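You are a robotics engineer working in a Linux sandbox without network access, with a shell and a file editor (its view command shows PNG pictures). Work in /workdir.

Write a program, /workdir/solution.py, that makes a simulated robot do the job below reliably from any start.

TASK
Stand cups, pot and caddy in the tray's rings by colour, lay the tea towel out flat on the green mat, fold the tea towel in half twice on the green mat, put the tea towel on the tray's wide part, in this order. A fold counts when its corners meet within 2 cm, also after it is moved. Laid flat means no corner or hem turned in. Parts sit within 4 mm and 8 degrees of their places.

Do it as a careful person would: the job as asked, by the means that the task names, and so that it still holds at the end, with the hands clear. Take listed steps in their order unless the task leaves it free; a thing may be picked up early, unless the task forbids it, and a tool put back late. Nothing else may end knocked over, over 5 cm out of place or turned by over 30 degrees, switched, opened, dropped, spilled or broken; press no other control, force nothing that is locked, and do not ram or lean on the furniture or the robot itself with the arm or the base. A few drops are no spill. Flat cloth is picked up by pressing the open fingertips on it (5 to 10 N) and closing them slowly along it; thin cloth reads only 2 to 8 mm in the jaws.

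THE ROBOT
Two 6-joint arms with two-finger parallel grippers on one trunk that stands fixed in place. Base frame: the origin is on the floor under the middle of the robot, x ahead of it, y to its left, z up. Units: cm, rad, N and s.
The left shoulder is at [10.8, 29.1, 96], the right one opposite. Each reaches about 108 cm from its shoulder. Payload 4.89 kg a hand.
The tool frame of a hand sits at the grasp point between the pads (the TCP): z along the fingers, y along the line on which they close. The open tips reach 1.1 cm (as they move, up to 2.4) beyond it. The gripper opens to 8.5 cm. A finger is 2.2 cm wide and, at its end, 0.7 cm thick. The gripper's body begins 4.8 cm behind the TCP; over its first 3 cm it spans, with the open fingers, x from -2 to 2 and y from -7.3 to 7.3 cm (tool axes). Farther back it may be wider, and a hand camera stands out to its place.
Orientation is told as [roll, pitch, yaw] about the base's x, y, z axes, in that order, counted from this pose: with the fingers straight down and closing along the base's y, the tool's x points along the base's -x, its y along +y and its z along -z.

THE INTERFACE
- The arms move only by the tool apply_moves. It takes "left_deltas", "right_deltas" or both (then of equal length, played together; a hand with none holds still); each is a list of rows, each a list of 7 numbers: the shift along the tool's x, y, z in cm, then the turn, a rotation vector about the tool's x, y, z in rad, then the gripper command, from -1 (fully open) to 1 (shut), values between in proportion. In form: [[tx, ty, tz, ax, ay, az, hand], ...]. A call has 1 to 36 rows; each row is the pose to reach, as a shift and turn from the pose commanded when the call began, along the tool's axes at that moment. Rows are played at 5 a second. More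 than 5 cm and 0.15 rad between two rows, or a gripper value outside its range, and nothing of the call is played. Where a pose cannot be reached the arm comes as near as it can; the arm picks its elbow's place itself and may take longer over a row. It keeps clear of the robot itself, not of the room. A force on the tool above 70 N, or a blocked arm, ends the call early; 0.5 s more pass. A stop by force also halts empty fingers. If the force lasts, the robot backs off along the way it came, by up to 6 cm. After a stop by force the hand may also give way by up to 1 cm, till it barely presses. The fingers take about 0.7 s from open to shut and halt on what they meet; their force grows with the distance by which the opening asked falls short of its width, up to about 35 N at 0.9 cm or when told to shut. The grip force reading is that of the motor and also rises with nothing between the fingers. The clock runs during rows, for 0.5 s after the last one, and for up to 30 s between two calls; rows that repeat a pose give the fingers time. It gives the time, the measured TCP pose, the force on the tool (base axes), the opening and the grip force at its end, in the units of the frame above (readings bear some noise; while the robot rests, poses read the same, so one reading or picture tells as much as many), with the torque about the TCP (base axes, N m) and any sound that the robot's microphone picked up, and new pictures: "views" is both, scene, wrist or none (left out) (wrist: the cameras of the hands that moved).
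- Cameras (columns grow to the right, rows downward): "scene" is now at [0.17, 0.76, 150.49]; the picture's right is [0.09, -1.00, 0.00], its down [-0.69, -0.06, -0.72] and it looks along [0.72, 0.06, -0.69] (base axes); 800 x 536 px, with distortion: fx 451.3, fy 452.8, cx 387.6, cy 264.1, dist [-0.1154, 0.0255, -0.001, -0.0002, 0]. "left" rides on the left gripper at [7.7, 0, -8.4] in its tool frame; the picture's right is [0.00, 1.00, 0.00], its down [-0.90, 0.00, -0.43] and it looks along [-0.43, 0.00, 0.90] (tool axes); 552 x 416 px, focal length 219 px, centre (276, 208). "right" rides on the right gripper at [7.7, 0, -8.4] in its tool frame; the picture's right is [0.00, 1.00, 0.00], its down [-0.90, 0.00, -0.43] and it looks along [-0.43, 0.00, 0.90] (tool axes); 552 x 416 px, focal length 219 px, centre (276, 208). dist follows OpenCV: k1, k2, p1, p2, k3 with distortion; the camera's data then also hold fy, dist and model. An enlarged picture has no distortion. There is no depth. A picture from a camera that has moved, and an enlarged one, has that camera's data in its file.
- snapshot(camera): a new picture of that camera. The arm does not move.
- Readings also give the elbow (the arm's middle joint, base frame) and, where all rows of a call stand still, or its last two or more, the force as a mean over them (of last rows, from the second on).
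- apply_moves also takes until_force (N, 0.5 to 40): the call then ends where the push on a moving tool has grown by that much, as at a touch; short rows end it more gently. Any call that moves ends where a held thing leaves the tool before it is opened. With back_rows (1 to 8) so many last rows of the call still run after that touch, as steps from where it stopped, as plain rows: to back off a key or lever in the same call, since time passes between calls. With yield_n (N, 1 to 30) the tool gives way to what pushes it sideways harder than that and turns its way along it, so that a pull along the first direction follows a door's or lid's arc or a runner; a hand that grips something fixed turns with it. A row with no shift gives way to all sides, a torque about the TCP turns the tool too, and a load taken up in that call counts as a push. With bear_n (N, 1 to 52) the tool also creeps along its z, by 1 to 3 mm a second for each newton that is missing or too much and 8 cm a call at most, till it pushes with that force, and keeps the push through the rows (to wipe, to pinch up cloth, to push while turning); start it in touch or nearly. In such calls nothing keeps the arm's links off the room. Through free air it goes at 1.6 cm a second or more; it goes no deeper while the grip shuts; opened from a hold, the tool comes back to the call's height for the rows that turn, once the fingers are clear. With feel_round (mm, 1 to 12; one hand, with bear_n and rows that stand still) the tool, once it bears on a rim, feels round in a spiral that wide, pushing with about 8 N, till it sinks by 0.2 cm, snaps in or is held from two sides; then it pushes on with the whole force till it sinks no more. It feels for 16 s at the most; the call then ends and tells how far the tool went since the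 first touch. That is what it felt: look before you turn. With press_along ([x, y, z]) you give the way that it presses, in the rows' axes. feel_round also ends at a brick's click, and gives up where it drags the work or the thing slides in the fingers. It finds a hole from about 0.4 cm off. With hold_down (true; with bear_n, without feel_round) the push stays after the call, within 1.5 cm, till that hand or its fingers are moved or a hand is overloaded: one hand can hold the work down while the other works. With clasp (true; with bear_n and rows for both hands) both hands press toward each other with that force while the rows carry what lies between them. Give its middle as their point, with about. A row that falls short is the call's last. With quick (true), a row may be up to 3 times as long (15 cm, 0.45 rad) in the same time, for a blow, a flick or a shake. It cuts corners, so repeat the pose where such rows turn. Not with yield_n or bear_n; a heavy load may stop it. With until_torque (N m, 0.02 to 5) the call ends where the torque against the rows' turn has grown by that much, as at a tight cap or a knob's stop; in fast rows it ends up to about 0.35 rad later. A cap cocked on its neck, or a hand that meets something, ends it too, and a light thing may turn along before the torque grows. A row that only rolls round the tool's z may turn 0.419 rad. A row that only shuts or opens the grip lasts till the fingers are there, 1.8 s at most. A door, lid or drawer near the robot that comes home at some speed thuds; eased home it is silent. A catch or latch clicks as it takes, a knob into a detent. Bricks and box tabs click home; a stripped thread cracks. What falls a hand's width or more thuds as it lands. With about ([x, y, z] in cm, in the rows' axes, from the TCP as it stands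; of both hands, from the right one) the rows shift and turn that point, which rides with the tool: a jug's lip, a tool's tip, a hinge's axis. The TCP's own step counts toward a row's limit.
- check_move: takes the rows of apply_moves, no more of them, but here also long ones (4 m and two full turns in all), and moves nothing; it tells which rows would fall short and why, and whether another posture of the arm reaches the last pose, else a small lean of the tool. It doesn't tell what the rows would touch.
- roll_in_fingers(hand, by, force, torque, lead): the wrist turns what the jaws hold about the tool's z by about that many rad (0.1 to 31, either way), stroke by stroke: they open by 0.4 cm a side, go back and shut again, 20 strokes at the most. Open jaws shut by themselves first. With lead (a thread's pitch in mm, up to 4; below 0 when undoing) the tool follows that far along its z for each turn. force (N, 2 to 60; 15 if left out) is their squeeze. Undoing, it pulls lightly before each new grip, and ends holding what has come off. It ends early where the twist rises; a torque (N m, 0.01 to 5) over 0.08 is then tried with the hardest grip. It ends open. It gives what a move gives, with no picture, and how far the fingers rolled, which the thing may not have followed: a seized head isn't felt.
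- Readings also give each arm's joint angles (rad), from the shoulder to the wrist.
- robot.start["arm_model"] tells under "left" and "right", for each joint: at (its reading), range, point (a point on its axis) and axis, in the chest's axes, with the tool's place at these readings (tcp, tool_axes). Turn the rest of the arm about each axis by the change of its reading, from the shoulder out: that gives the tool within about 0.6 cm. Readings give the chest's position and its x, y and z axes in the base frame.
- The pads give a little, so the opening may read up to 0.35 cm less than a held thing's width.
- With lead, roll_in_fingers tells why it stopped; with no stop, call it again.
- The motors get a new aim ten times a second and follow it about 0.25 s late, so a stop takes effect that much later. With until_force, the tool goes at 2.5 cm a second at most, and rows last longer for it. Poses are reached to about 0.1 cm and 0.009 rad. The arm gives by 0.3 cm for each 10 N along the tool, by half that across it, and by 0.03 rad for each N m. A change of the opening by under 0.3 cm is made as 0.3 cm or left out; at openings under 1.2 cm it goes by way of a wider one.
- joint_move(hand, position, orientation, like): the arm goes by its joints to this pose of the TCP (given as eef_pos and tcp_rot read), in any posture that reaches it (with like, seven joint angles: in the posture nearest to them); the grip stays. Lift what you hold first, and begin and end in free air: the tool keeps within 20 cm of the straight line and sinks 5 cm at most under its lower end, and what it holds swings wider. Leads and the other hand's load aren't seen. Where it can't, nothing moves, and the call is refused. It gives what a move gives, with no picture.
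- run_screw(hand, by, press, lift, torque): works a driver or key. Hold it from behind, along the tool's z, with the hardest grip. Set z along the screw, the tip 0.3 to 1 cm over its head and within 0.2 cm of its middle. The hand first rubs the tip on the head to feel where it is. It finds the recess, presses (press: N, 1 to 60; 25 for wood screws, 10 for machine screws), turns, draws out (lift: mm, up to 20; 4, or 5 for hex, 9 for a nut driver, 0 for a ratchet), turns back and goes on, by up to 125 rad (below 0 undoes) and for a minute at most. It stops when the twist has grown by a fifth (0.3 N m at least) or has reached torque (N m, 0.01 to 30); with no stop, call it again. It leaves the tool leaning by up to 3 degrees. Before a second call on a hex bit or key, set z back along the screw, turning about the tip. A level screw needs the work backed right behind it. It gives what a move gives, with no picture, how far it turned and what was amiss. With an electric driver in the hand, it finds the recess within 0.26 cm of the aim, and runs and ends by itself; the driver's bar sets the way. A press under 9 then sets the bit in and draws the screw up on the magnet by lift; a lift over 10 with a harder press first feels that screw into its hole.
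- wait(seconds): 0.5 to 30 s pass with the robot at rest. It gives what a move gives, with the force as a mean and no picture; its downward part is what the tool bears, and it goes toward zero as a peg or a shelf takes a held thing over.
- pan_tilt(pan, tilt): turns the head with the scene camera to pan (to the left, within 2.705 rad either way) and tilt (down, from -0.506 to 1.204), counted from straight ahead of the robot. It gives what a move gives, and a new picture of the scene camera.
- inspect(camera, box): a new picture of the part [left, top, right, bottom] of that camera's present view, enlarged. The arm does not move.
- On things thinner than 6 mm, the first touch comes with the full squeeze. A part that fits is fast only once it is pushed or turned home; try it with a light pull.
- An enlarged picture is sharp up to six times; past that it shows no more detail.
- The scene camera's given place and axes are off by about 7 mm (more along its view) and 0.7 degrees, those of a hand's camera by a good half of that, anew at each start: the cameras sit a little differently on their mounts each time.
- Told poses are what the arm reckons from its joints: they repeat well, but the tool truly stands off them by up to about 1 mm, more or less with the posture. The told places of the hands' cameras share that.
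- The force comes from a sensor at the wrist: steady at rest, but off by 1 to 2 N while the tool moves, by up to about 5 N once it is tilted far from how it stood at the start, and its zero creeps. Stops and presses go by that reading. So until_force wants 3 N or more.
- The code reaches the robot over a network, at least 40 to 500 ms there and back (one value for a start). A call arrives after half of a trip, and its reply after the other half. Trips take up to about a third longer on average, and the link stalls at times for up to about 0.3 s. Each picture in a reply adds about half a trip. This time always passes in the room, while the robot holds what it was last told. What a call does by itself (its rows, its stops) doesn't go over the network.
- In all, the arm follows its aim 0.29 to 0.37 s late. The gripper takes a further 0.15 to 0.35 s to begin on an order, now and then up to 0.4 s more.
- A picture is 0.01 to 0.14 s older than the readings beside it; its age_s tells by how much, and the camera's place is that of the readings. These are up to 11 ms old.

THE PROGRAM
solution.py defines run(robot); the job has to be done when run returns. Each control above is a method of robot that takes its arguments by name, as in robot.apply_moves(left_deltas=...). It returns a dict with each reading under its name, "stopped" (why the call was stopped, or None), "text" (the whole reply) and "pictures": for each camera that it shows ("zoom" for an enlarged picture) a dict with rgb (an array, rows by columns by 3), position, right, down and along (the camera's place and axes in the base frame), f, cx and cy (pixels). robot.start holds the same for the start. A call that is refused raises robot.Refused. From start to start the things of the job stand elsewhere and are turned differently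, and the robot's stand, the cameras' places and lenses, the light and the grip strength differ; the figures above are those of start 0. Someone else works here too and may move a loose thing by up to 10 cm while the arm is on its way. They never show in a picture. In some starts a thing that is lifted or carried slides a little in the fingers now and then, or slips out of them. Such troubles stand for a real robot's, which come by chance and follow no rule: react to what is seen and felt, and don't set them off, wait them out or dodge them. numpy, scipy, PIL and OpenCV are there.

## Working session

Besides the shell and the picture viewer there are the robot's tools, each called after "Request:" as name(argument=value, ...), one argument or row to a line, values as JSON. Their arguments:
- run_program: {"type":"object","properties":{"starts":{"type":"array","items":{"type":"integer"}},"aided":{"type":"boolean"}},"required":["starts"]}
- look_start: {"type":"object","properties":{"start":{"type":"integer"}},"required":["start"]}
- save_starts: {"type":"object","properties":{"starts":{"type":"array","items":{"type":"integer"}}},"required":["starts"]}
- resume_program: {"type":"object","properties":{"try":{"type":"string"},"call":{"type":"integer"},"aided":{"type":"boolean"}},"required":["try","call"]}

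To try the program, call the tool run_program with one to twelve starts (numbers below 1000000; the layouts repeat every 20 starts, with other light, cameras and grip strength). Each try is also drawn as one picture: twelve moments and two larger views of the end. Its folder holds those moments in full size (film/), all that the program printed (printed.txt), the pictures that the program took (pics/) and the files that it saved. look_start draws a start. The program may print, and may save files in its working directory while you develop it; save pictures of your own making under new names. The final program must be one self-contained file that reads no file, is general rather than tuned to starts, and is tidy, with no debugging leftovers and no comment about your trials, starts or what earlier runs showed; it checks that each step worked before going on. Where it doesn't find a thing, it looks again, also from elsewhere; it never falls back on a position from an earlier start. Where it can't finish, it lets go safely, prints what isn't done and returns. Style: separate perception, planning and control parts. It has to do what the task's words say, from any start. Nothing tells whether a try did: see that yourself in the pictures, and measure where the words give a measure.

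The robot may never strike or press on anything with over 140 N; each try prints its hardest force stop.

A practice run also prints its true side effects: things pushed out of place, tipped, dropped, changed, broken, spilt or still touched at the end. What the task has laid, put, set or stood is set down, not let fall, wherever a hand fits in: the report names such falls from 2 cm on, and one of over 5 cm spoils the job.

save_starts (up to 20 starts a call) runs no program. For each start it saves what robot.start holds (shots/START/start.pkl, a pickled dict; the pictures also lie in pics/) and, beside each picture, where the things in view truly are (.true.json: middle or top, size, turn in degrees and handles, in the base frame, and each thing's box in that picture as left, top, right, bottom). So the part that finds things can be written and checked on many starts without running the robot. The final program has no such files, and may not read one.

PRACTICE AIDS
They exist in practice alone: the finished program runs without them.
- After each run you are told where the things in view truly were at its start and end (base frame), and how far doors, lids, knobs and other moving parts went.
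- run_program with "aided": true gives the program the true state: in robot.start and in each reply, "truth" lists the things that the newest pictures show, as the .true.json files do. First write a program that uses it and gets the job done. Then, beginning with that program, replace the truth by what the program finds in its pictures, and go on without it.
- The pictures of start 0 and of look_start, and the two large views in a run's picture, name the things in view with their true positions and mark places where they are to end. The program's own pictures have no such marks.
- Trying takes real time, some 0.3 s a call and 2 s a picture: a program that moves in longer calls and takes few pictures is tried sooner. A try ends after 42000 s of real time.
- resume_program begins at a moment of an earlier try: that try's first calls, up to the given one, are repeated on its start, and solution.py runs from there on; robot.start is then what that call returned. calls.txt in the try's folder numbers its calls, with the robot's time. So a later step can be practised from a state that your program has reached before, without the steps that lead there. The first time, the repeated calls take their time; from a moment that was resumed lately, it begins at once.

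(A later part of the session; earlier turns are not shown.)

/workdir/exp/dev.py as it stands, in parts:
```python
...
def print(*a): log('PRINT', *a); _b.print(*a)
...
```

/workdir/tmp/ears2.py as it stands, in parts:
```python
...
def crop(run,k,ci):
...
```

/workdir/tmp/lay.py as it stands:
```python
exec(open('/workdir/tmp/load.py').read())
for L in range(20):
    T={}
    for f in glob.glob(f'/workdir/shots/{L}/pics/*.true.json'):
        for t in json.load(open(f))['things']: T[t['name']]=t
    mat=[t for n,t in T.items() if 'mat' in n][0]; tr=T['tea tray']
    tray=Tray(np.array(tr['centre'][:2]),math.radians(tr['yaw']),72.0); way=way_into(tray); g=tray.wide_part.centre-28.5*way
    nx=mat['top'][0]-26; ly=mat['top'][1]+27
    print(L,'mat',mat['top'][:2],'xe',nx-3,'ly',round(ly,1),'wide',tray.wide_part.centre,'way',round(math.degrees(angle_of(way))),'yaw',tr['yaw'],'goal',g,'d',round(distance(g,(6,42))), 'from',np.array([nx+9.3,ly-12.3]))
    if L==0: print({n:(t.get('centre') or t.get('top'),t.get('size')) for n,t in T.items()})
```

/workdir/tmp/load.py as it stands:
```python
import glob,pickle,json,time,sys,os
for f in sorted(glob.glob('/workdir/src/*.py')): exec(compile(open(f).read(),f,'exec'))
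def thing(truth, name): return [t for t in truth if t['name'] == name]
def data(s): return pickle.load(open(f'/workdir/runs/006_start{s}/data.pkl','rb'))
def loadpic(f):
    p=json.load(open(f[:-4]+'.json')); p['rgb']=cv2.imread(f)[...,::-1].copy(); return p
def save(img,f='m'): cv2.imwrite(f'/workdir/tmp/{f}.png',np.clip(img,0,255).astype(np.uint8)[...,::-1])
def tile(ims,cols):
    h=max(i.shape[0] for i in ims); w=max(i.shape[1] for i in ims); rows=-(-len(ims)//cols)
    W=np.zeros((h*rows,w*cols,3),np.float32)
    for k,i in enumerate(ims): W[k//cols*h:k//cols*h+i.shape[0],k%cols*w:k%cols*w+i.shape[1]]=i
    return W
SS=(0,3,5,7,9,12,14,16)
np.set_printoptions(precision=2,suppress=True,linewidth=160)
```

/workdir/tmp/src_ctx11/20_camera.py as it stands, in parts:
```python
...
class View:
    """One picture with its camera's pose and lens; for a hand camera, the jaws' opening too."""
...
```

View /workdir/tmp/m.png

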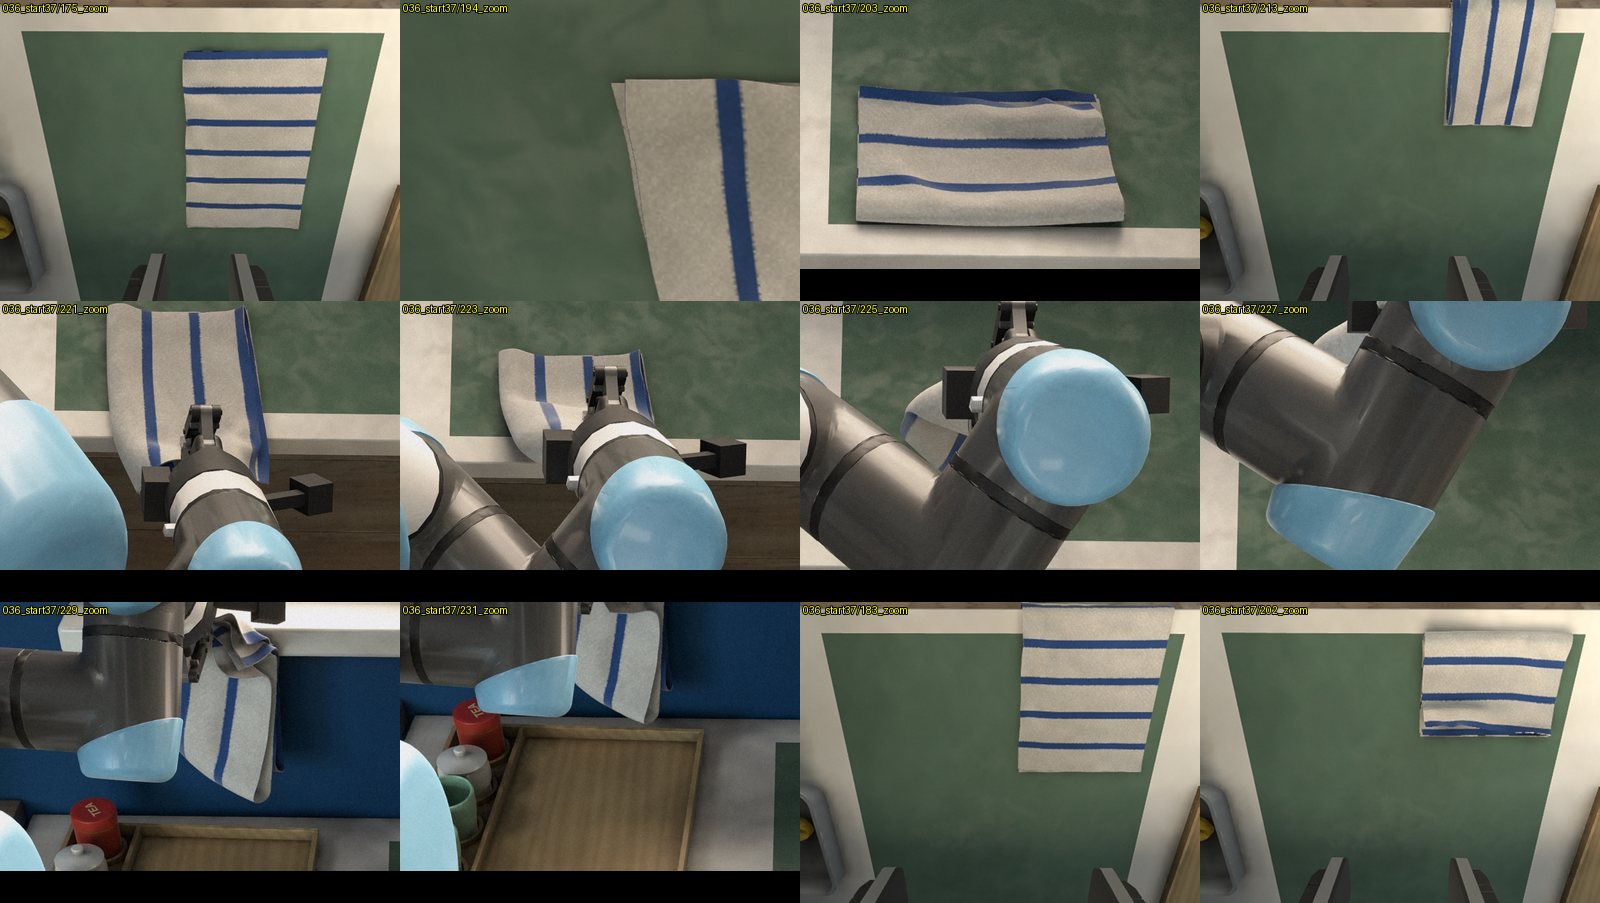

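```bash
cd /workdir; ls shots | tr '\n' ' '; ls shots/0 shots/0/pics; python3 - <<'E'
from PIL import Image, ImageDraw
import glob
W,H=400,220
m=Image.new('RGB',(W*4,H*5))
for s in range(20):
    f=glob.glob(f'shots/{s}/pics/*scene.png')[0]
    im=Image.open(f).convert('RGB').crop((100,0,700,330)).resize((W,H))
    ImageDraw.Draw(im).text((3,3),str(s),fill='yellow')
    m.paste(im,((s%4)*W,(s//4)*H))
m.save('tmp/m.png')
E
python3 tmp/lay.py 2>&1 | tail -24
```

```text
0 1 10 11 12 13 14 15 16 17 18 19 2 3 4 5 6 7 8 9 shots/0:
pics
start.pkl

shots/0/pics:
000_left.json
000_left.png
000_left.true.json
000_right.json
000_right.png
000_right.true.json
000_scene.json
000_scene.png
000_scene.true.json
Traceback (most recent call last):
  File "/workdir/tmp/lay.py", line 7, in <module>
    tray=Tray(np.array(tr['centre'][:2]),math.radians(tr['yaw']),72.0); way=way_into(tray); g=tray.wide_part.centre-28.5*way
                                                                            ^^^^^^^^
NameError: name 'way_into' is not defined
```

View /workdir/tmp/m.png

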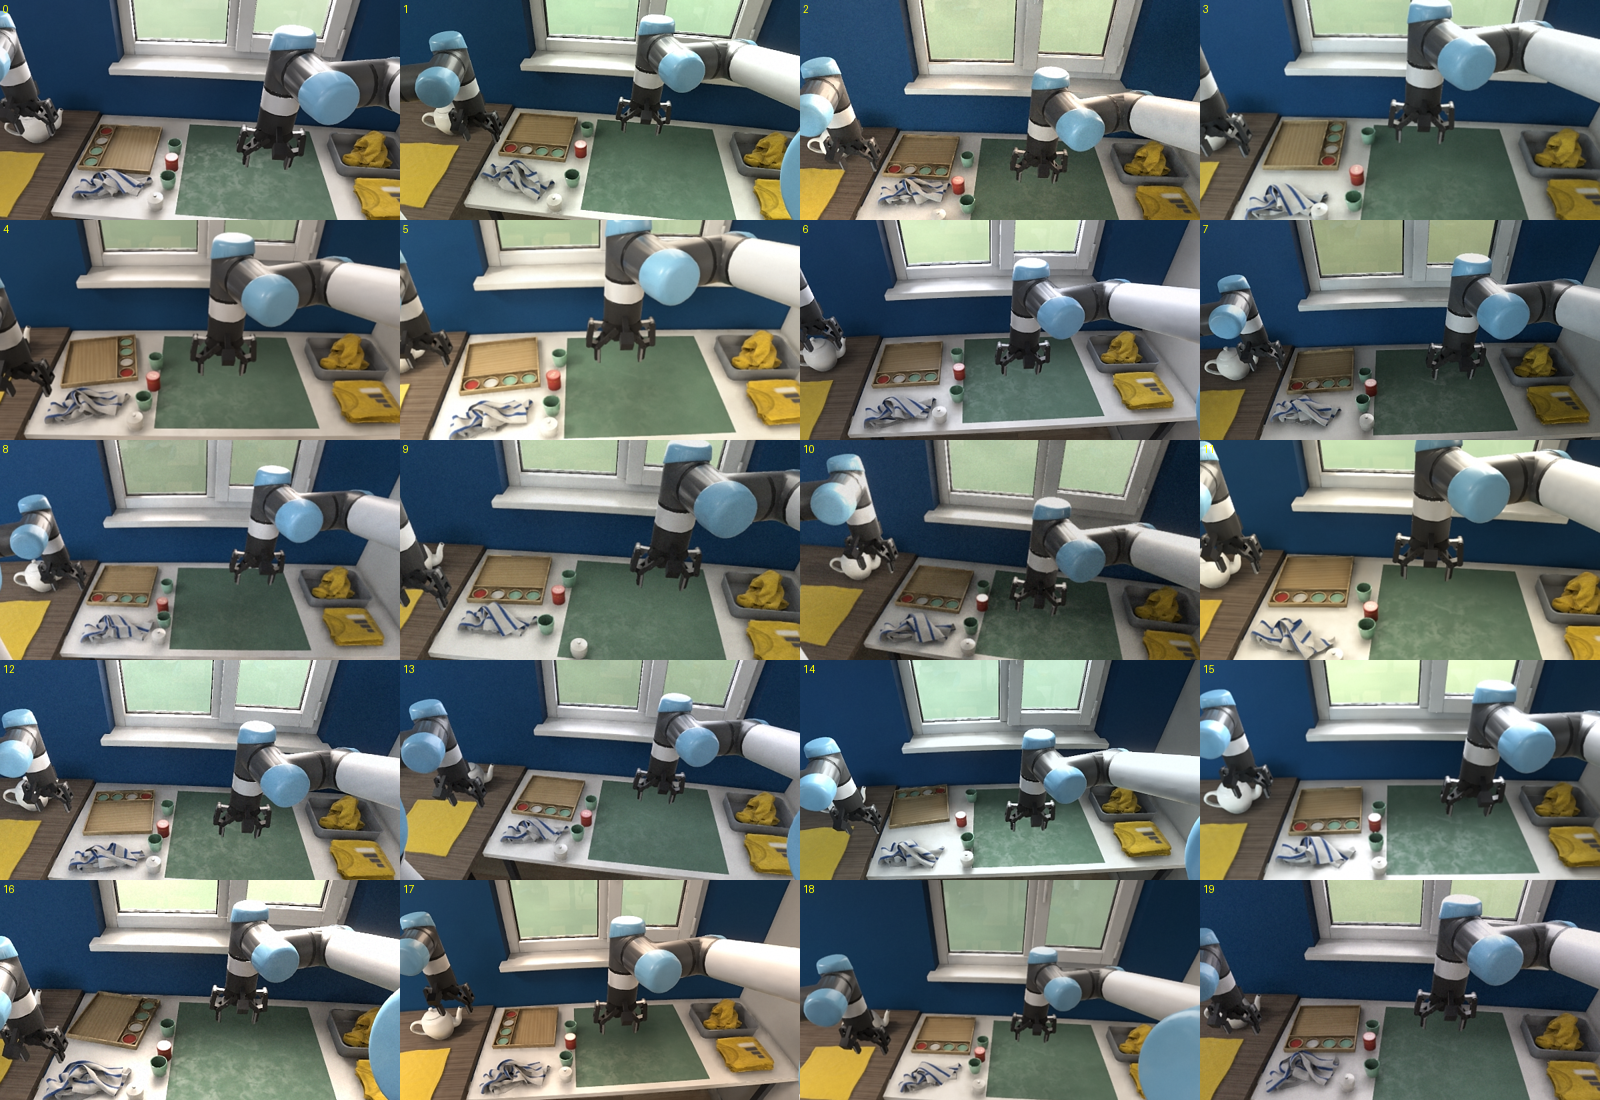

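```bash
cd /workdir; cat src/20_camera.py | sed -n 1,80p; cat src/70_table.py; cat tmp/load.py
```

```text
# ======================================================================================
# Perception: cameras
# ======================================================================================

FULLY_OPEN = 8.5


class View:
    """One picture with its camera's pose and lens; for a hand camera, the jaws' opening too."""

    def __init__(self, picture, mount=np.zeros(6), white=np.ones(3), opening=None):
        told_axes = np.array([picture["right"], picture["down"], picture["along"]], float).T
        self.axes = told_axes @ turn(mount[3:])
        self.position = np.array(picture["position"], float) + told_axes @ mount[:3]
        self.focal = np.array([picture["f"], picture.get("fy", picture["f"])], float)
        self.centre = np.array([picture["cx"], picture["cy"]], float) - 0.5
        self.distortion = np.array(picture.get("dist", np.zeros(5)), float)
        self.raw, self.white, self.opening = picture["rgb"], white, opening

    def rgb(self):
        """The picture without the camera's colour cast."""
        return np.float32(self.raw / self.white)

    def project(self, points):
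        """Pixels of the points, and whether each is in the picture and clear of the hand."""
        local = (np.asarray(points, float) - self.position) @ self.axes
        flat = local[..., :2] / np.maximum(local[..., 2:], 1e-3)
        x, y = flat[..., 0], flat[..., 1]
        seen = (local[..., 2] > 0) & (x * x + y * y < 2.5)
        if self.opening is not None:
            seen &= ~self.behind_hand(x, y)
        if self.distortion.any():
            k1, k2, p1, p2, k3 = self.distortion
            r2 = np.minimum(x * x + y * y, 2.5)
            radial = 1 + r2 * (k1 + r2 * (k2 + r2 * k3))
            flat = np.stack([x * radial + 2 * p1 * x * y + p2 * (r2 + 2 * x * x),
                             y * radial + p1 * (r2 + 2 * y * y) + 2 * p2 * x * y], axis=-1)
        pixels = flat * self.focal + self.centre
        seen &= ((pixels >= 0) & (pixels <= np.array(self.raw.shape[1::-1]) - 1)).all(axis=-1)
        return pixels, seen

    def behind_hand(self, x, y):
        """Whether the hand that carries this camera hides these directions of view."""
        gap = 0.087 * self.opening / 2 - 0.05
        outer = gap + 0.2 + 1.2 * np.maximum(y - 0.12, 0) + 2.0 * np.maximum(y - 0.3, 0)
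        return (y > 0.68) | ((y > 0.12) & (np.abs(x) > gap) & (np.abs(x) < outer))

    def sample(self, image, points):
        """Values of an image of this view at the points, and which of them are seen."""
        pixels, seen = self.project(points)
        listed = np.float32(pixels).reshape(-1, 2)
        padded = np.resize(listed, (-(-len(listed) // 1024), 1024, 2))
        values = cv2.remap(image, padded, None, cv2.INTER_LINEAR)
        values = values.reshape(-1, *image.shape[2:])[:len(listed)]
        return values.reshape(seen.shape + image.shape[2:]), seen


class TopView:
    """A rectangular piece of a level plane as if seen from straight above."""

    def __init__(self, view, low, high, z, cell):
        self.low, self.cell = np.asarray(low, float), cell
        shape = np.ceil((np.asarray(high) - self.low) / cell).astype(int)
        self.grid = self.place(np.moveaxis(np.indices(shape), 0, -1))
        self.rgb, self.seen = view.sample(view.rgb, at_height(self.grid, z))

    def place(self, index):
        return self.low + np.asarray(index) * self.cell

    def lookup(self, image, points):
        """Values of an image on this grid at the nearest cells; zero beyond its border."""
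        index = np.rint((np.asarray(points)[..., :2] - self.low) / self.cell).astype(int)
        inside = ((index >= 0) & (index < image.shape[:2])).all(axis=-1)
        index = index * inside[..., None]
        return image[index[..., 0], index[..., 1]] * inside




# ======================================================================================
# The job: getting to know the table
# ======================================================================================

@dataclass
class Table:
    z: float
    mat: Rectangle
    edge_x: float = None

    @property
    def clear_z(self):
        """The height at which a hand passes over everything on the table."""
        return self.z + 13.0

    @property
    def near_x(self):
        return self.mat.centre[0] - self.mat.width / 2

    @property
    def left_y(self):
        return self.mat.centre[1] + self.mat.length / 2

    @property
    def tray_side(self):
        """The corners of the region that holds the tray, the things and the heaped towel."""
        return self.mat.centre + (-32.0, 0.0), self.mat.centre + (32.0, 75.0)

    @property
    def other_side(self):
        return self.mat.centre + (-34.0, -50.0), self.mat.centre + (34.0, 0.0)


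def locate_mat(rig, variant):
    """The table with its rough height, and the head's view of it."""
    place = ((60.0, -15.0), (68.0, -35.0), (62.0, 0.0))[variant % 3]
    rig.move({"left": [PARKED["left"]], "right": [Pose(at_height(place, 108.0))]})
    from_hand = rig.look("right")
    rig.park(HANDS)
    if variant:
        rig.turn_head(0.15 * (-1) ** variant, 0.8)
    from_head = rig.look("scene")
    z = guess_table_height(from_head, from_hand)
    mat = z and find_mat(from_head, z)
    if not mat:
        raise Trouble("the green mat was not found")
    return Table(z, mat), from_head


def touch_table(rig, table):
    """The table's exact height, felt with the fingertips on the mat."""
    def tip_at(z):
        return Pose.placing(tip_reach(3.0) * UP, at_height(table.mat.point(-0.3, 0.4), z), 0.0, (0, 0))

    rig.preset(["right"], 3.0)
    rig.go("right", tip_at(max(table.z + 15, rig.tip("right")[2] - 15)))
    if not rig.go_until_touch("right", tip_at(table.z - 10), pace=0.45):
        raise Trouble("the table was not felt under the mat")
    z = rig.tip("right")[2]
    rig.rise(["right"], z + 15)
    return z


def calibrate_cameras(rig, table, variant):
    """Finds each camera's colour cast and true mounting, and with them the exact table."""
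    targets = {"right": table.mat.point(-0.4, 0.45), "left": table.mat.point(0.75, 0.4)}
    pictures = {hand: [] for hand in targets}
    rig.preset(HANDS, FULLY_OPEN)
    for standoff, yaw, tilt in ((36, 1.1, -0.15), (30, 0.4, 0.4), (44, 0.0, 0.0), (38, -1.1, -0.1)):
        rig.move({hand: [rig.arms[hand].viewpoint(at_height(target, table.z), standoff + 2 * variant,
                                                  yaw, tilt)] for hand, target in targets.items()})
        for hand in targets:
            pictures[hand].append(rig.picture(hand))
    rig.park(HANDS)
    pictures["scene"] = [rig.picture("scene", at_height(table.mat.corners(3.0), table.z))]
    mat = table.mat
    for camera, shots in pictures.items():
        opening = FULLY_OPEN if camera in HANDS else None
        white = table_white([View(shot, opening=opening) for shot in shots], mat, table.z)
        mount, mat, misfit = calibrate_mount(shots, white, opening, mat, table.z)
        if misfit > 1.0:
            raise Trouble(f"the {camera} camera does not show the mat's edges clearly")
        rig.whites[camera], rig.mounts[camera] = white, mount
    edge_x = table_edge_x([rig.view("right", shot) for shot in pictures["right"]], mat, table.z)
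    if edge_x is None:
        raise Trouble("the table's near edge was not found")
    return Table(table.z, mat, edge_x)


def measure_table(rig):
    """Finds the table and the mat and calibrates the cameras; from other places if need be."""
    for variant in range(4):
        try:
            table, view = locate_mat(rig, variant)
            table.z = touch_table(rig, table)
            table.mat = find_mat(view, table.z) or table.mat
            return calibrate_cameras(rig, table, variant)
        except Trouble as trouble:
            print(f"Looking again: {trouble}.")
            rig.rise(HANDS, PARKED["right"].position[2])
    raise Trouble("the table and the mat could not be measured")
import glob,pickle,json,time,sys,os
for f in sorted(glob.glob('/workdir/src/*.py')): exec(compile(open(f).read(),f,'exec'))
def thing(truth, name): return [t for t in truth if t['name'] == name]
def data(s): return pickle.load(open(f'/workdir/runs/006_start{s}/data.pkl','rb'))
def loadpic(f):
    p=json.load(open(f[:-4]+'.json')); p['rgb']=cv2.imread(f)[...,::-1].copy(); return p
def save(img,f='m'): cv2.imwrite(f'/workdir/tmp/{f}.png',np.clip(img,0,255).astype(np.uint8)[...,::-1])
def tile(ims,cols):
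    h=max(i.shape[0] for i in ims); w=max(i.shape[1] for i in ims); rows=-(-len(ims)//cols)
    W=np.zeros((h*rows,w*cols,3),np.float32)
    for k,i in enumerate(ims): W[k//cols*h:k//cols*h+i.shape[0],k%cols*w:k%cols*w+i.shape[1]]=i
    return W
SS=(0,3,5,7,9,12,14,16)
np.set_printoptions(precision=2,suppress=True,linewidth=160)
```

```bash
cd /workdir; cat src/00_head.py src/10_geometry.py src/40_reach.py src/60_rig.py
```

```text
"""Sets a tea tray: cups, pot and caddy go into their rings, then the tea towel is spread on
the green mat, folded in half twice and laid on the tray's wide part.

Parts: geometry, perception, planning, control, and the job's steps. Units are cm, rad and N,
in the robot's base frame.
"""
import functools
import itertools
import math
from dataclasses import dataclass

import cv2
import numpy as np
from scipy import ndimage, optimize
from scipy.spatial.transform import Rotation



# ======================================================================================
# Geometry
# ======================================================================================

AHEAD, LEFTWARD, UP = np.array([1.0, 0.0]), np.array([0.0, 1.0]), np.array([0.0, 0.0, 1.0])
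TOOL_DOWN = np.diag([-1.0, 1.0, -1.0])


def unit(vector):
    vector = np.asarray(vector, float)
    return vector / max(np.linalg.norm(vector), 1e-9)


def distance(a, b):
    return float(np.linalg.norm(np.asarray(a, float) - np.asarray(b, float)))


def heading(angle):
    return np.array([math.cos(angle), math.sin(angle)])


def angle_of(vector):
    return math.atan2(vector[1], vector[0])


def left_of(vector):
    return np.array([-vector[1], vector[0]])


def rotated(vector, angle):
    return vector[0] * heading(angle) + vector[1] * left_of(heading(angle))


def wrap(angle):
    return (angle + math.pi) % (2 * math.pi) - math.pi


def turn_between(first, second):
    return wrap(angle_of(second) - angle_of(first))


def at_height(xy, z):
    """Points of the plane (any leading shape) as 3D points at height z."""
    xy = np.asarray(xy, float)[..., :2]
    return np.concatenate([xy, np.broadcast_to(z, xy.shape[:-1])[..., None]], axis=-1)


def turn(rotation_vector):
    return Rotation.from_rotvec(rotation_vector).as_matrix()


@dataclass
class Pose:
    """A hand's pose: fingers down, turned by yaw, then leaned the way `lean` points and by
    as many rad as it is long. The jaws close across the yaw's heading; the camera sits behind."""
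    position: np.ndarray
    yaw: float = 0.0
    lean: np.ndarray = (0.0, 0.0)

    def __post_init__(self):
        self.position, self.lean = np.array(self.position, float), np.array(self.lean, float)
        self.axes = turn(at_height(-left_of(self.lean), 0.0)) @ turn(self.yaw * UP) @ TOOL_DOWN

    @classmethod
    def placing(cls, tool_point, place, yaw, lean):
        """The pose that puts a point given in tool axes at a place."""
        return cls(place - cls(np.zeros(3), yaw, lean).axes @ tool_point, yaw, lean)

    @classmethod
    def from_axes(cls, position, axes, yaw_near):
        lean = unit(axes[:2, 2]) * math.acos(min(1.0, -axes[2, 2]))
        upright = turn(at_height(left_of(lean), 0.0)) @ axes
        return cls(position, yaw_near + wrap(angle_of(-upright[:, 0]) - yaw_near), lean)

    def place_of(self, tool_points):
        return self.position + np.asarray(tool_points, float) @ self.axes.T

    def shifted(self, shift):
        return Pose(self.position + shift, self.yaw, self.lean)

    def raised_to(self, z):
        return Pose(at_height(self.position, z), self.yaw, self.lean)

    def toward(self, other, share):
        return Pose(self.position + share * (other.position - self.position),
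                    self.yaw + share * (other.yaw - self.yaw),
                    self.lean + share * (other.lean - self.lean))

    def turn_to(self, other):
        """An upper bound on the angle turned on the way to another pose."""
        return abs(other.yaw - self.yaw) + distance(other.lean, self.lean)

    def gap_to(self, other):
        return distance(self.position, other.position) + 5.0 * self.turn_to(other)


@dataclass
class Rectangle:
    centre: np.ndarray
    along: np.ndarray
    length: float
    width: float

    @classmethod
    def around(cls, points):
        """The smallest rectangle round the points; `along` follows its longer side."""
        centre, (first, second), degrees = cv2.minAreaRect(np.float32(points))
        along = heading(math.radians(degrees))
        if first < second:
            first, second, along = second, first, left_of(along)
        return cls(np.array(centre), along, first, second)

    def point(self, along, across):
        """The point at these shares (-1 to 1) of the half length and half width."""
        return (self.centre + along * self.length / 2 * self.along
                + across * self.width / 2 * left_of(self.along))

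    def corners(self, grown=0.0):
        return np.array([self.point(a, b) + grown * (a * self.along + b * left_of(self.along))
                         for a, b in ((-1, -1), (1, -1), (1, 1), (-1, 1))])

    def margin(self, points):
        """How far inside the outline each point lies; negative outside."""
        offset = np.asarray(points, float)[..., :2] - self.centre
        return np.minimum(self.length / 2 - np.abs(offset @ self.along),
                          self.width / 2 - np.abs(offset @ left_of(self.along)))


@dataclass
class Quadrangle:
    """Four corners: near right, far right, far left, near left."""
    corners: np.ndarray

    @classmethod
    def fitting(cls, points):
        """The quadrangle whose sides pass closest to the points of an outline."""
        rough = Rectangle.around(points).corners()
        rough = np.roll(rough, -np.argmin(rough.sum(axis=1)), axis=0)
        fit = optimize.least_squares(lambda values: cls(values.reshape(4, 2)).margin(points),
                                     rough.ravel(), loss="soft_l1", f_scale=0.2)
        return cls(fit.x.reshape(4, 2))

    @property
    def sides(self):
        return list(zip(self.corners, np.roll(self.corners, -1, axis=0)))

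    @property
    def depths(self):
        """The lengths of the right and of the left side."""
        return np.array([distance(*side) for side in self.sides[0::2]])

    @property
    def breadths(self):
        """The lengths of the far and of the near side."""
        return np.array([distance(*side) for side in self.sides[1::2]])

    @property
    def diagonals(self):
        """Both diagonals, the shorter one first, each as its left end and its right end."""
        return sorted((self.corners[[2, 0]], self.corners[[3, 1]]), key=lambda ends: distance(*ends))

    @property
    def heading(self):
        """The direction from the near side's middle to the far side's."""
        return angle_of(self.point(1, 0) - self.point(-1, 0))

    @property
    def bearing(self):
        """The direction from the right side's middle to the left side's."""
        return angle_of(self.point(0, 1) - self.point(0, -1))

    @property
    def skew(self):
        return distance(*self.diagonals[1]) - distance(*self.diagonals[0])

    def point(self, ahead, aside):
        """The point at these shares (-1 to 1) of the way from the middle to the far and left side."""
        return np.array([(1 + a * ahead) * (1 + b * aside) / 4
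                         for a, b in ((-1, -1), (1, -1), (1, 1), (-1, 1))]) @ self.corners

    def margin(self, points):
        """How far inside the outline each point lies; negative outside."""
        return np.min([(points - a) @ left_of(unit(b - a)) for a, b in self.sides], axis=0)

    def misfit(self, points):
        """How far at most an outline strays from the sides, away from the corners."""
        away = np.linalg.norm(points[:, None] - self.corners, axis=2).min(axis=1) > 6.0
        return np.abs(self.margin(points[away])).max(initial=0.0)


# ======================================================================================
# Planning: what the arms reach, and the hand's shape
# ======================================================================================

HANDS = ("left", "right")
CAMERA_PLACE = np.array([7.7, 0.0, -8.4])
CAMERA_AXES = np.array([[0.0, 1.0, 0.0], [-0.903, 0.0, -0.43], [-0.43, 0.0, 0.903]])
CAMERA_AIM = np.array([-0.243, 0.0, 0.97])
FINGER_HALF_WIDTH, FINGER_THICKNESS = 1.1, 0.75
NEAREST_TIP_X = 46.0  # any nearer, and a hand that points ahead has its wrist at the trunk


class Trouble(Exception):
    """A step cannot go on as it was planned."""


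class Arm:
    """Which poses one arm can take, from the robot's description of its joints."""

    def __init__(self, start, hand):
        model = start["arm_model"][hand]
        points, axes = np.array(model["point"], float), np.array(model["axis"], float)
        tcp, fingers = np.array(model["tcp"], float), np.array(model["tool_axes"][2], float)
        links = np.diff(points[[1, 3, 4]], axis=0)
        self.base = points[0] + start["chest position"]
        self.span = np.linalg.norm(np.cross(links, axes[1]), axis=1).sum()
        self.wrist_length = abs((points[6] - points[5]) @ axes[5])
        self.hand_length = (tcp - points[5]) @ fingers
        self.side_offset = (tcp - self.hand_length * fingers - points[0]) @ axes[1]
        self.roll_limit = model["range"][6][1] - 0.15
        self.turns_yaw = np.array([axes[0, 2], 0, 0, 0, 0, 0, axes[6, 2]])

    def rough_yaw(self, joint_angles):
        """The hand's yaw with its whole turns, which the orientation alone doesn't tell."""
        return float(self.turns_yaw @ joint_angles)

    def outward(self, place):
        return unit(place[:2] - self.base[:2])

    def reaches(self, pose, spare=1.2):
        fingers = pose.axes[:, 2]
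        wrist = pose.position - self.hand_length * fingers - self.base
        azimuth = angle_of(wrist) - math.asin(self.side_offset / max(math.hypot(*wrist[:2]), 20))
        hinge = at_height(left_of(heading(azimuth)), 0.0)
        forearm_end = wrist - self.wrist_length * unit(np.cross(fingers, hinge))
        stretch = np.linalg.norm(np.cross(forearm_end, hinge))
        return stretch < self.span - spare and abs(pose.yaw - azimuth) < self.roll_limit

    def placing(self, tool_point, place, yaw, lean=(0.0, 0.0)):
        """The pose that puts a tool point at a place, leaned outward as far as that takes."""
        for extra in np.arange(0.0, 1.2, 0.04):
            pose = Pose.placing(tool_point, place, yaw, lean + extra * self.outward(place))
            if self.reaches(pose):
                return pose
        raise Trouble(f"{np.round(place)} is out of reach")

    def eased(self, pose):
        """The pose itself or, if it is a little too far, leaned outward about the fingertips."""
        if self.reaches(pose, 0.7):
            return pose
        return self.placing(SHUT_TIP, pose.place_of(SHUT_TIP), pose.yaw, pose.lean)

    def viewpoint(self, target, standoff, yaw=0.0, tilt=0.0):
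        """A pose from which the hand's camera has the target in view, clear of the fingers."""
        return self.placing(CAMERA_PLACE + standoff * CAMERA_AIM, target, yaw, tilt * heading(yaw))


def tip_reach(opening):
    """How far the fingertips stand out beyond the TCP."""
    return math.sqrt(5.7 ** 2 - (opening / 2 - 0.5) ** 2) - 3.3


SHUT_TIP = tip_reach(0.0) * UP


def hand_shape(opening):
    """The hand as balls in tool axes: their centres and radii."""
    tip, inner = tip_reach(opening), opening / 2
    balls = [(x, side * (inner + y), tip - back, 0.0) for side in (-1, 1)
             for x in (-FINGER_HALF_WIDTH, 0.0, FINGER_HALF_WIDTH)
             for y in (0.0, FINGER_THICKNESS) for back in (0.0, 1.2, 2.4, 3.6)]
    balls += [(x, side * (inner + y), tip - back, 0.7) for side in (-1, 1) for x in (-0.7, 0.7)
              for y, back in ((1.0, 4.4), (1.8, 5.4), (2.4, 6.8))]
    balls += [(0.0, y, -6.8, 2.0) for y in np.linspace(-inner - 1, inner + 1, 5)]
    balls += [(0.0, 0.0, z, 4.2) for z in (-11.0, -15.0, -19.0)] + [(0.0, 0.0, -24.0, 6.0)]
    balls += [(CAMERA_PLACE[0], y, CAMERA_PLACE[2] - 1.0, 2.8) for y in (-1.0, 1.0)]
    balls = np.array(balls)
    return balls[:, :3], balls[:, 3]


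def path_rows(paths, pace):
    """Poses for each row along the hands' paths, evenly spaced and gentle at both ends."""
    rows = {hand: [] for hand in paths}
    legs = len(next(iter(paths.values()))) - 1
    for leg in range(legs):
        ends = {hand: path[leg:leg + 2] for hand, path in paths.items()}
        count = math.ceil(max(max(distance(a.position, b.position) / pace, a.turn_to(b) / 0.14)
                              for a, b in ends.values()) + 1e-6)
        marks = list(np.arange(1.0, count + 1))
        if count > 1:
            marks = [0.4] * (leg == 0) + marks[:-1] + [count - 0.4] * (leg == legs - 1) + marks[-1:]
        for hand, (a, b) in ends.items():
            rows[hand] += [a.toward(b, mark / count) for mark in marks]
    return rows


# ======================================================================================
# Control: arms, grippers and cameras
# ======================================================================================

BRISK, STEADY, GENTLE = 4.8, 3.0, 1.0
PARKED = {"left": Pose([48.0, 62.0, 104.0]), "right": Pose([50.0, -50.0, 104.0])}


class Rig:
    """The robot, commanded in poses of the base frame. Paces are in cm a row."""

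    def __init__(self, robot):
        self.robot, self.reply = robot, robot.start
        self.arms = {hand: Arm(robot.start, hand) for hand in HANDS}
        self.asked = {hand: min(FULLY_OPEN, self.opening(hand)) for hand in HANDS}
        self.lenses = dict(robot.start["pictures"])
        self.mounts = {camera: np.zeros(6) for camera in self.lenses}
        self.whites = {camera: white_of(picture["rgb"]) for camera, picture in self.lenses.items()}

    def call(self, control, **arguments):
        try:
            return getattr(self.robot, control)(**arguments)
        except self.robot.Refused as refusal:
            raise Trouble(f"{control} was refused ({refusal})") from None

    def pose(self, hand):
        axes = Rotation.from_euler("xyz", self.reply[hand + "_tcp_rot"]).as_matrix() @ TOOL_DOWN
        return Pose.from_axes(self.reply[hand + "_eef_pos"], axes,
                              self.arms[hand].rough_yaw(self.reply[hand + "_joint angles"]))

    def opening(self, hand):
        return self.reply[hand + "_width"]

    def tip(self, hand):
        return self.pose(hand).place_of(tip_reach(self.opening(hand)) * UP)

    @staticmethod
    def row(base, pose, opening):
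        return [*map(float, (pose.position - base.position) @ base.axes),
                *map(float, Rotation.from_matrix(base.axes.T @ pose.axes).as_rotvec()),
                float(1 - 2 * opening / FULLY_OPEN)]

    def play(self, rows, openings=None, **options):
        """Plays rows of poses, in as many calls as it takes; tells whether they all ran.

        A call also ends where an arm lags a little or cloth drops off the fingers. The rows are
        then taken up from there.
        """
        first, total = 0, min(map(len, rows.values()), default=0)
        while first < total:
            bases = {hand: self.pose(hand) for hand in rows}
            carrying = any(self.opening(hand) > max(self.asked[hand] + 0.15, 3.0) for hand in rows)
            indices = list(itertools.takewhile(
                lambda index: all(bases[hand].turn_to(rows[hand][index]) < 2.4 for hand in rows),
                range(first, min(first + 36, total))))
            self.reply = self.call("apply_moves", **options, **{hand + "_deltas": [
                self.row(bases[hand], rows[hand][index], openings[index] if openings else self.asked[hand])
                for index in indices] for hand in rows})
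            stopped = self.reply["stopped"]
            if stopped and (carrying or "left the tool" not in stopped):
                return False
            gaps = [max(self.pose(hand).gap_to(rows[hand][index]) for hand in rows) for index in indices]
            if not stopped and min(gaps) > 1.6:
                raise Trouble("an arm fell short of a pose")
            ran_out = not stopped and gaps[-1] < max(min(gaps) + 0.1, 1.0)
            first = indices[-1] + 1 if ran_out else max(indices[np.argmin(gaps)], first + 1)
        return True

    def move(self, paths, pace=BRISK):
        """Moves one hand or both together along lists of poses."""
        paths = {hand: [self.pose(hand), *map(self.arms[hand].eased, path)]
                 for hand, path in paths.items()}
        if paths and not self.play(path_rows(paths, pace)):
            raise Trouble(self.reply["stopped"])

    def go(self, hand, *poses, pace=BRISK):
        self.move({hand: poses}, pace)

    def go_until_touch(self, hand, *poses, pace, force=4.0):
        """Moves along poses; tells whether the hand met something on the way."""
        return not self.play(path_rows({hand: [self.pose(hand), *poses]}, pace), until_force=force)

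    def feel_for_hole(self, hand):
        """Presses what the hand holds down and feels round until it sinks."""
        pose = self.pose(hand)
        self.play({hand: [pose] * 2}, bear_n=8.0, feel_round=5.0,
                  press_along=[*map(float, -UP @ pose.axes)])

    def preset(self, hands, opening):
        """Asks for an opening that the jaws take during the next move."""
        self.asked.update({hand: opening for hand in hands})

    def grip(self, hands, opening):
        """Sets the opening of the hands' jaws and waits for them."""
        self.preset(hands, opening)
        self.play({hand: [self.pose(hand)] for hand in hands})

    def shut_on_ground(self, hands, press):
        """Shuts the jaws slowly and with their tips pressing down."""
        for _ in range(3):
            count = round(max(map(self.opening, hands)) / 0.45) + 1
            deltas = {}
            for hand in hands:
                pose, first = self.pose(hand), min(self.opening(hand), FULLY_OPEN)
                steps = [first, first, *np.linspace(first, 0.0, count), 0.0]
                deltas[hand + "_deltas"] = [self.row(pose, pose, step * (step > 1.25)) for step in steps]
            self.reply = self.call("apply_moves", **deltas, bear_n=press)
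            if not self.reply["stopped"]:
                break
        self.preset(hands, 0.0)

    def rise(self, hands, z, pace=STEADY):
        """Lifts the hands that are lower than z straight up to that height."""
        poses = {hand: self.pose(hand) for hand in hands}
        self.move({hand: [pose.raised_to(z)] for hand, pose in poses.items()
                   if pose.position[2] < z - 1}, pace)

    def park(self, hands):
        self.move({hand: [PARKED[hand]] for hand in hands if self.pose(hand).gap_to(PARKED[hand]) > 2})

    def turn_head(self, pan, tilt):
        self.reply = self.call("pan_tilt", pan=pan, tilt=tilt)
        self.lenses["scene"] = self.reply["pictures"]["scene"]

    def picture(self, camera, framing=None):
        """A new picture; enlarged round the points of framing, if they are given."""
        if framing is None:
            return self.call("snapshot", camera=camera)["pictures"][camera]
        lens = self.lenses[camera]
        if camera in HANDS:
            pose = self.pose(camera)
            axes = zip(("right", "down", "along"), CAMERA_AXES @ pose.axes.T)
            lens = dict(lens, position=pose.place_of(CAMERA_PLACE), **dict(axes))
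        pixels = View(lens, self.mounts[camera]).project(framing)[0]
        size = np.array(lens["rgb"].shape[1::-1])
        half = size / 2 * np.clip((np.ptp(pixels, axis=0) / size).max(), 0.17, 0.98)
        middle = np.clip((pixels.min(axis=0) + pixels.max(axis=0)) / 2, half, size - half)
        box = [int(round(value)) for value in (*(middle - half), *(middle + half))]
        return self.call("inspect", camera=camera, box=box)["pictures"]["zoom"]

    def view(self, camera, picture):
        return View(picture, self.mounts[camera], self.whites[camera],
                    self.opening(camera) if camera in HANDS else None)

    def look(self, camera, framing=None):
        return self.view(camera, self.picture(camera, framing))
```

```bash
cd /workdir; python3 - <<'E'
exec(open('tmp/load.py').read())
from PIL import Image
p=loadpic('shots/17/pics/000_scene.png'); v=View(p)
im=Image.fromarray(p['rgb']).crop((180,0,560,200)).resize((1520,800),Image.LANCZOS); im.save('tmp/m.png')
for s in range(20):
    t=json.load(open(f'shots/{s}/pics/000_scene.true.json'))
    t=t if isinstance(t,list) else t.get('things',t)
    w=[x for x in t if 'wide' in x['name']][0]; m=[x for x in t if 'mat' in x['name']][0]; tr=[x for x in t if x['name']=='tea tray'][0]
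    c=w.get('top',w.get('centre')); mc=m.get('top',m.get('centre'))
    print(s,c,round(tr['yaw']),'rel mat',np.round(np.array(c[:2])-mc[:2],1), mc)
E
```

```text
0 [95.0, 33.8, 72.6] -90 rel mat [ 6. 49.] [89.0, -15.2, 72.0]
1 [92.9, 35.3, 72.6] -1 rel mat [13.9 50.5] [79.0, -15.2, 72.0]
2 [98.3, 36.6, 72.6] -1 rel mat [14.3 51.8] [84.0, -15.2, 72.0]
3 [90.3, 40.8, 72.6] 92 rel mat [11.3 56. ] [79.0, -15.2, 72.0]
4 [96.8, 39.6, 72.6] 99 rel mat [ 7.8 54.8] [89.0, -15.2, 72.0]
5 [96.8, 31.8, 72.6] 7 rel mat [12.8 52. ] [84.0, -20.2, 72.0]
6 [96.1, 31.2, 72.6] 1 rel mat [12.1 51.4] [84.0, -20.2, 72.0]
7 [98.8, 31.1, 72.6] 3 rel mat [14.8 51.3] [84.0, -20.2, 72.0]
8 [98.8, 36.4, 72.6] -2 rel mat [14.8 51.6] [84.0, -15.2, 72.0]
9 [97.7, 41.3, 72.6] 3 rel mat [13.7 51.5] [84.0, -10.2, 72.0]
10 [94.6, 41.0, 72.6] -1 rel mat [10.6 51.2] [84.0, -10.2, 72.0]
11 [95.7, 37.5, 72.6] 4 rel mat [16.7 52.7] [79.0, -15.2, 72.0]
12 [88.4, 34.7, 72.6] -174 rel mat [ 4.4 49.9] [84.0, -15.2, 72.0]
13 [95.9, 35.1, 72.6] -3 rel mat [11.9 50.3] [84.0, -15.2, 72.0]
14 [93.7, 33.4, 72.6] -172 rel mat [ 9.7 53.6] [84.0, -20.2, 72.0]
15 [95.4, 26.6, 72.6] 3 rel mat [11.4 51.8] [84.0, -25.2, 72.0]
16 [92.9, 39.8, 72.6] 80 rel mat [13.9 55. ] [79.0, -15.2, 72.0]
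17 [95.7, 20.7, 72.6] -92 rel mat [11.7 45.9] [84.0, -25.2, 72.0]
18 [99.2, 30.7, 72.6] 1 rel mat [15.2 50.9] [84.0, -20.2, 72.0]
19 [91.7, 36.5, 72.6] 4 rel mat [12.7 51.7] [79.0, -15.2, 72.0]
```

View /workdir/tmp/m.png

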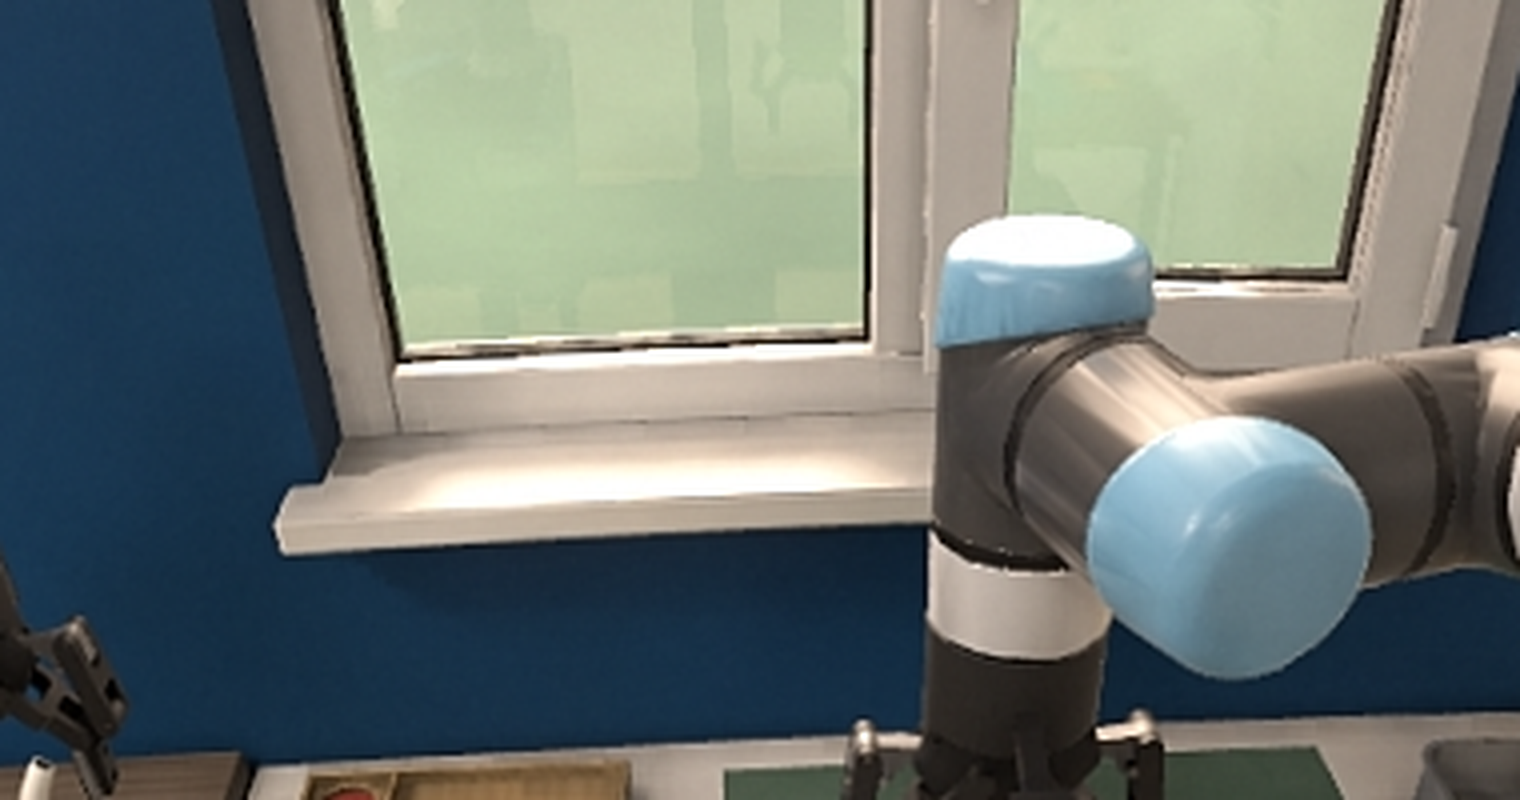

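```bash
cd /workdir; python3 - <<'E'
exec(open('tmp/load.py').read())
p=loadpic('shots/17/pics/000_scene.png'); v=View(p)
def ray(px):
    K=np.array([[v.focal[0],0,v.centre[0]],[0,v.focal[1],v.centre[1]],[0,0,1]])
    u=cv2.undistortPoints(np.array([[px]],float),K,v.distortion)[0,0]
    return v.axes@np.array([*u,1])
def atx(px,x):
    r=ray(px); return v.position+r*(x-v.position[0])/r[0]
def atz(px,z):
    r=ray(px); return v.position+r*(z-v.position[2])/r[2]
P=lambda a,b:(180+a/4-.5,b/4-.5)
print('mat far',atz(P(730,770),72),'table far',atz(P(700,742),72))
for x in (107.5,108.7,110):
    print(x,'top',atx(P(278,520),x),'bot',atx(P(283,555),x), atx(P(900,490),x), atx(P(900,524),x))
    z=atx(P(278,520),x)[2]; print('  wall',atz(P(290,490),z))
E
```

```text
mat far [111.03   1.26  72.  ] table far [115.62   3.93  72.  ]
107.5 top [107.5   34.31  99.26] bot [107.5   34.62  96.39] [107.5  -12.81  99.58] [107.5 -12.9  96.8]
  wall [112.63  34.44  99.26]
108.7 top [108.7  34.7  98.7] bot [108.7   35.02  95.79] [108.7  -12.95  99.01] [108.7  -13.04  96.21]
  wall [113.89  34.83  98.7 ]
110 top [110.    35.12  98.08] bot [110.    35.44  95.14] [110.  -13.1  98.4] [110.   -13.19  95.56]
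  wall [115.25  35.25  98.08]
```

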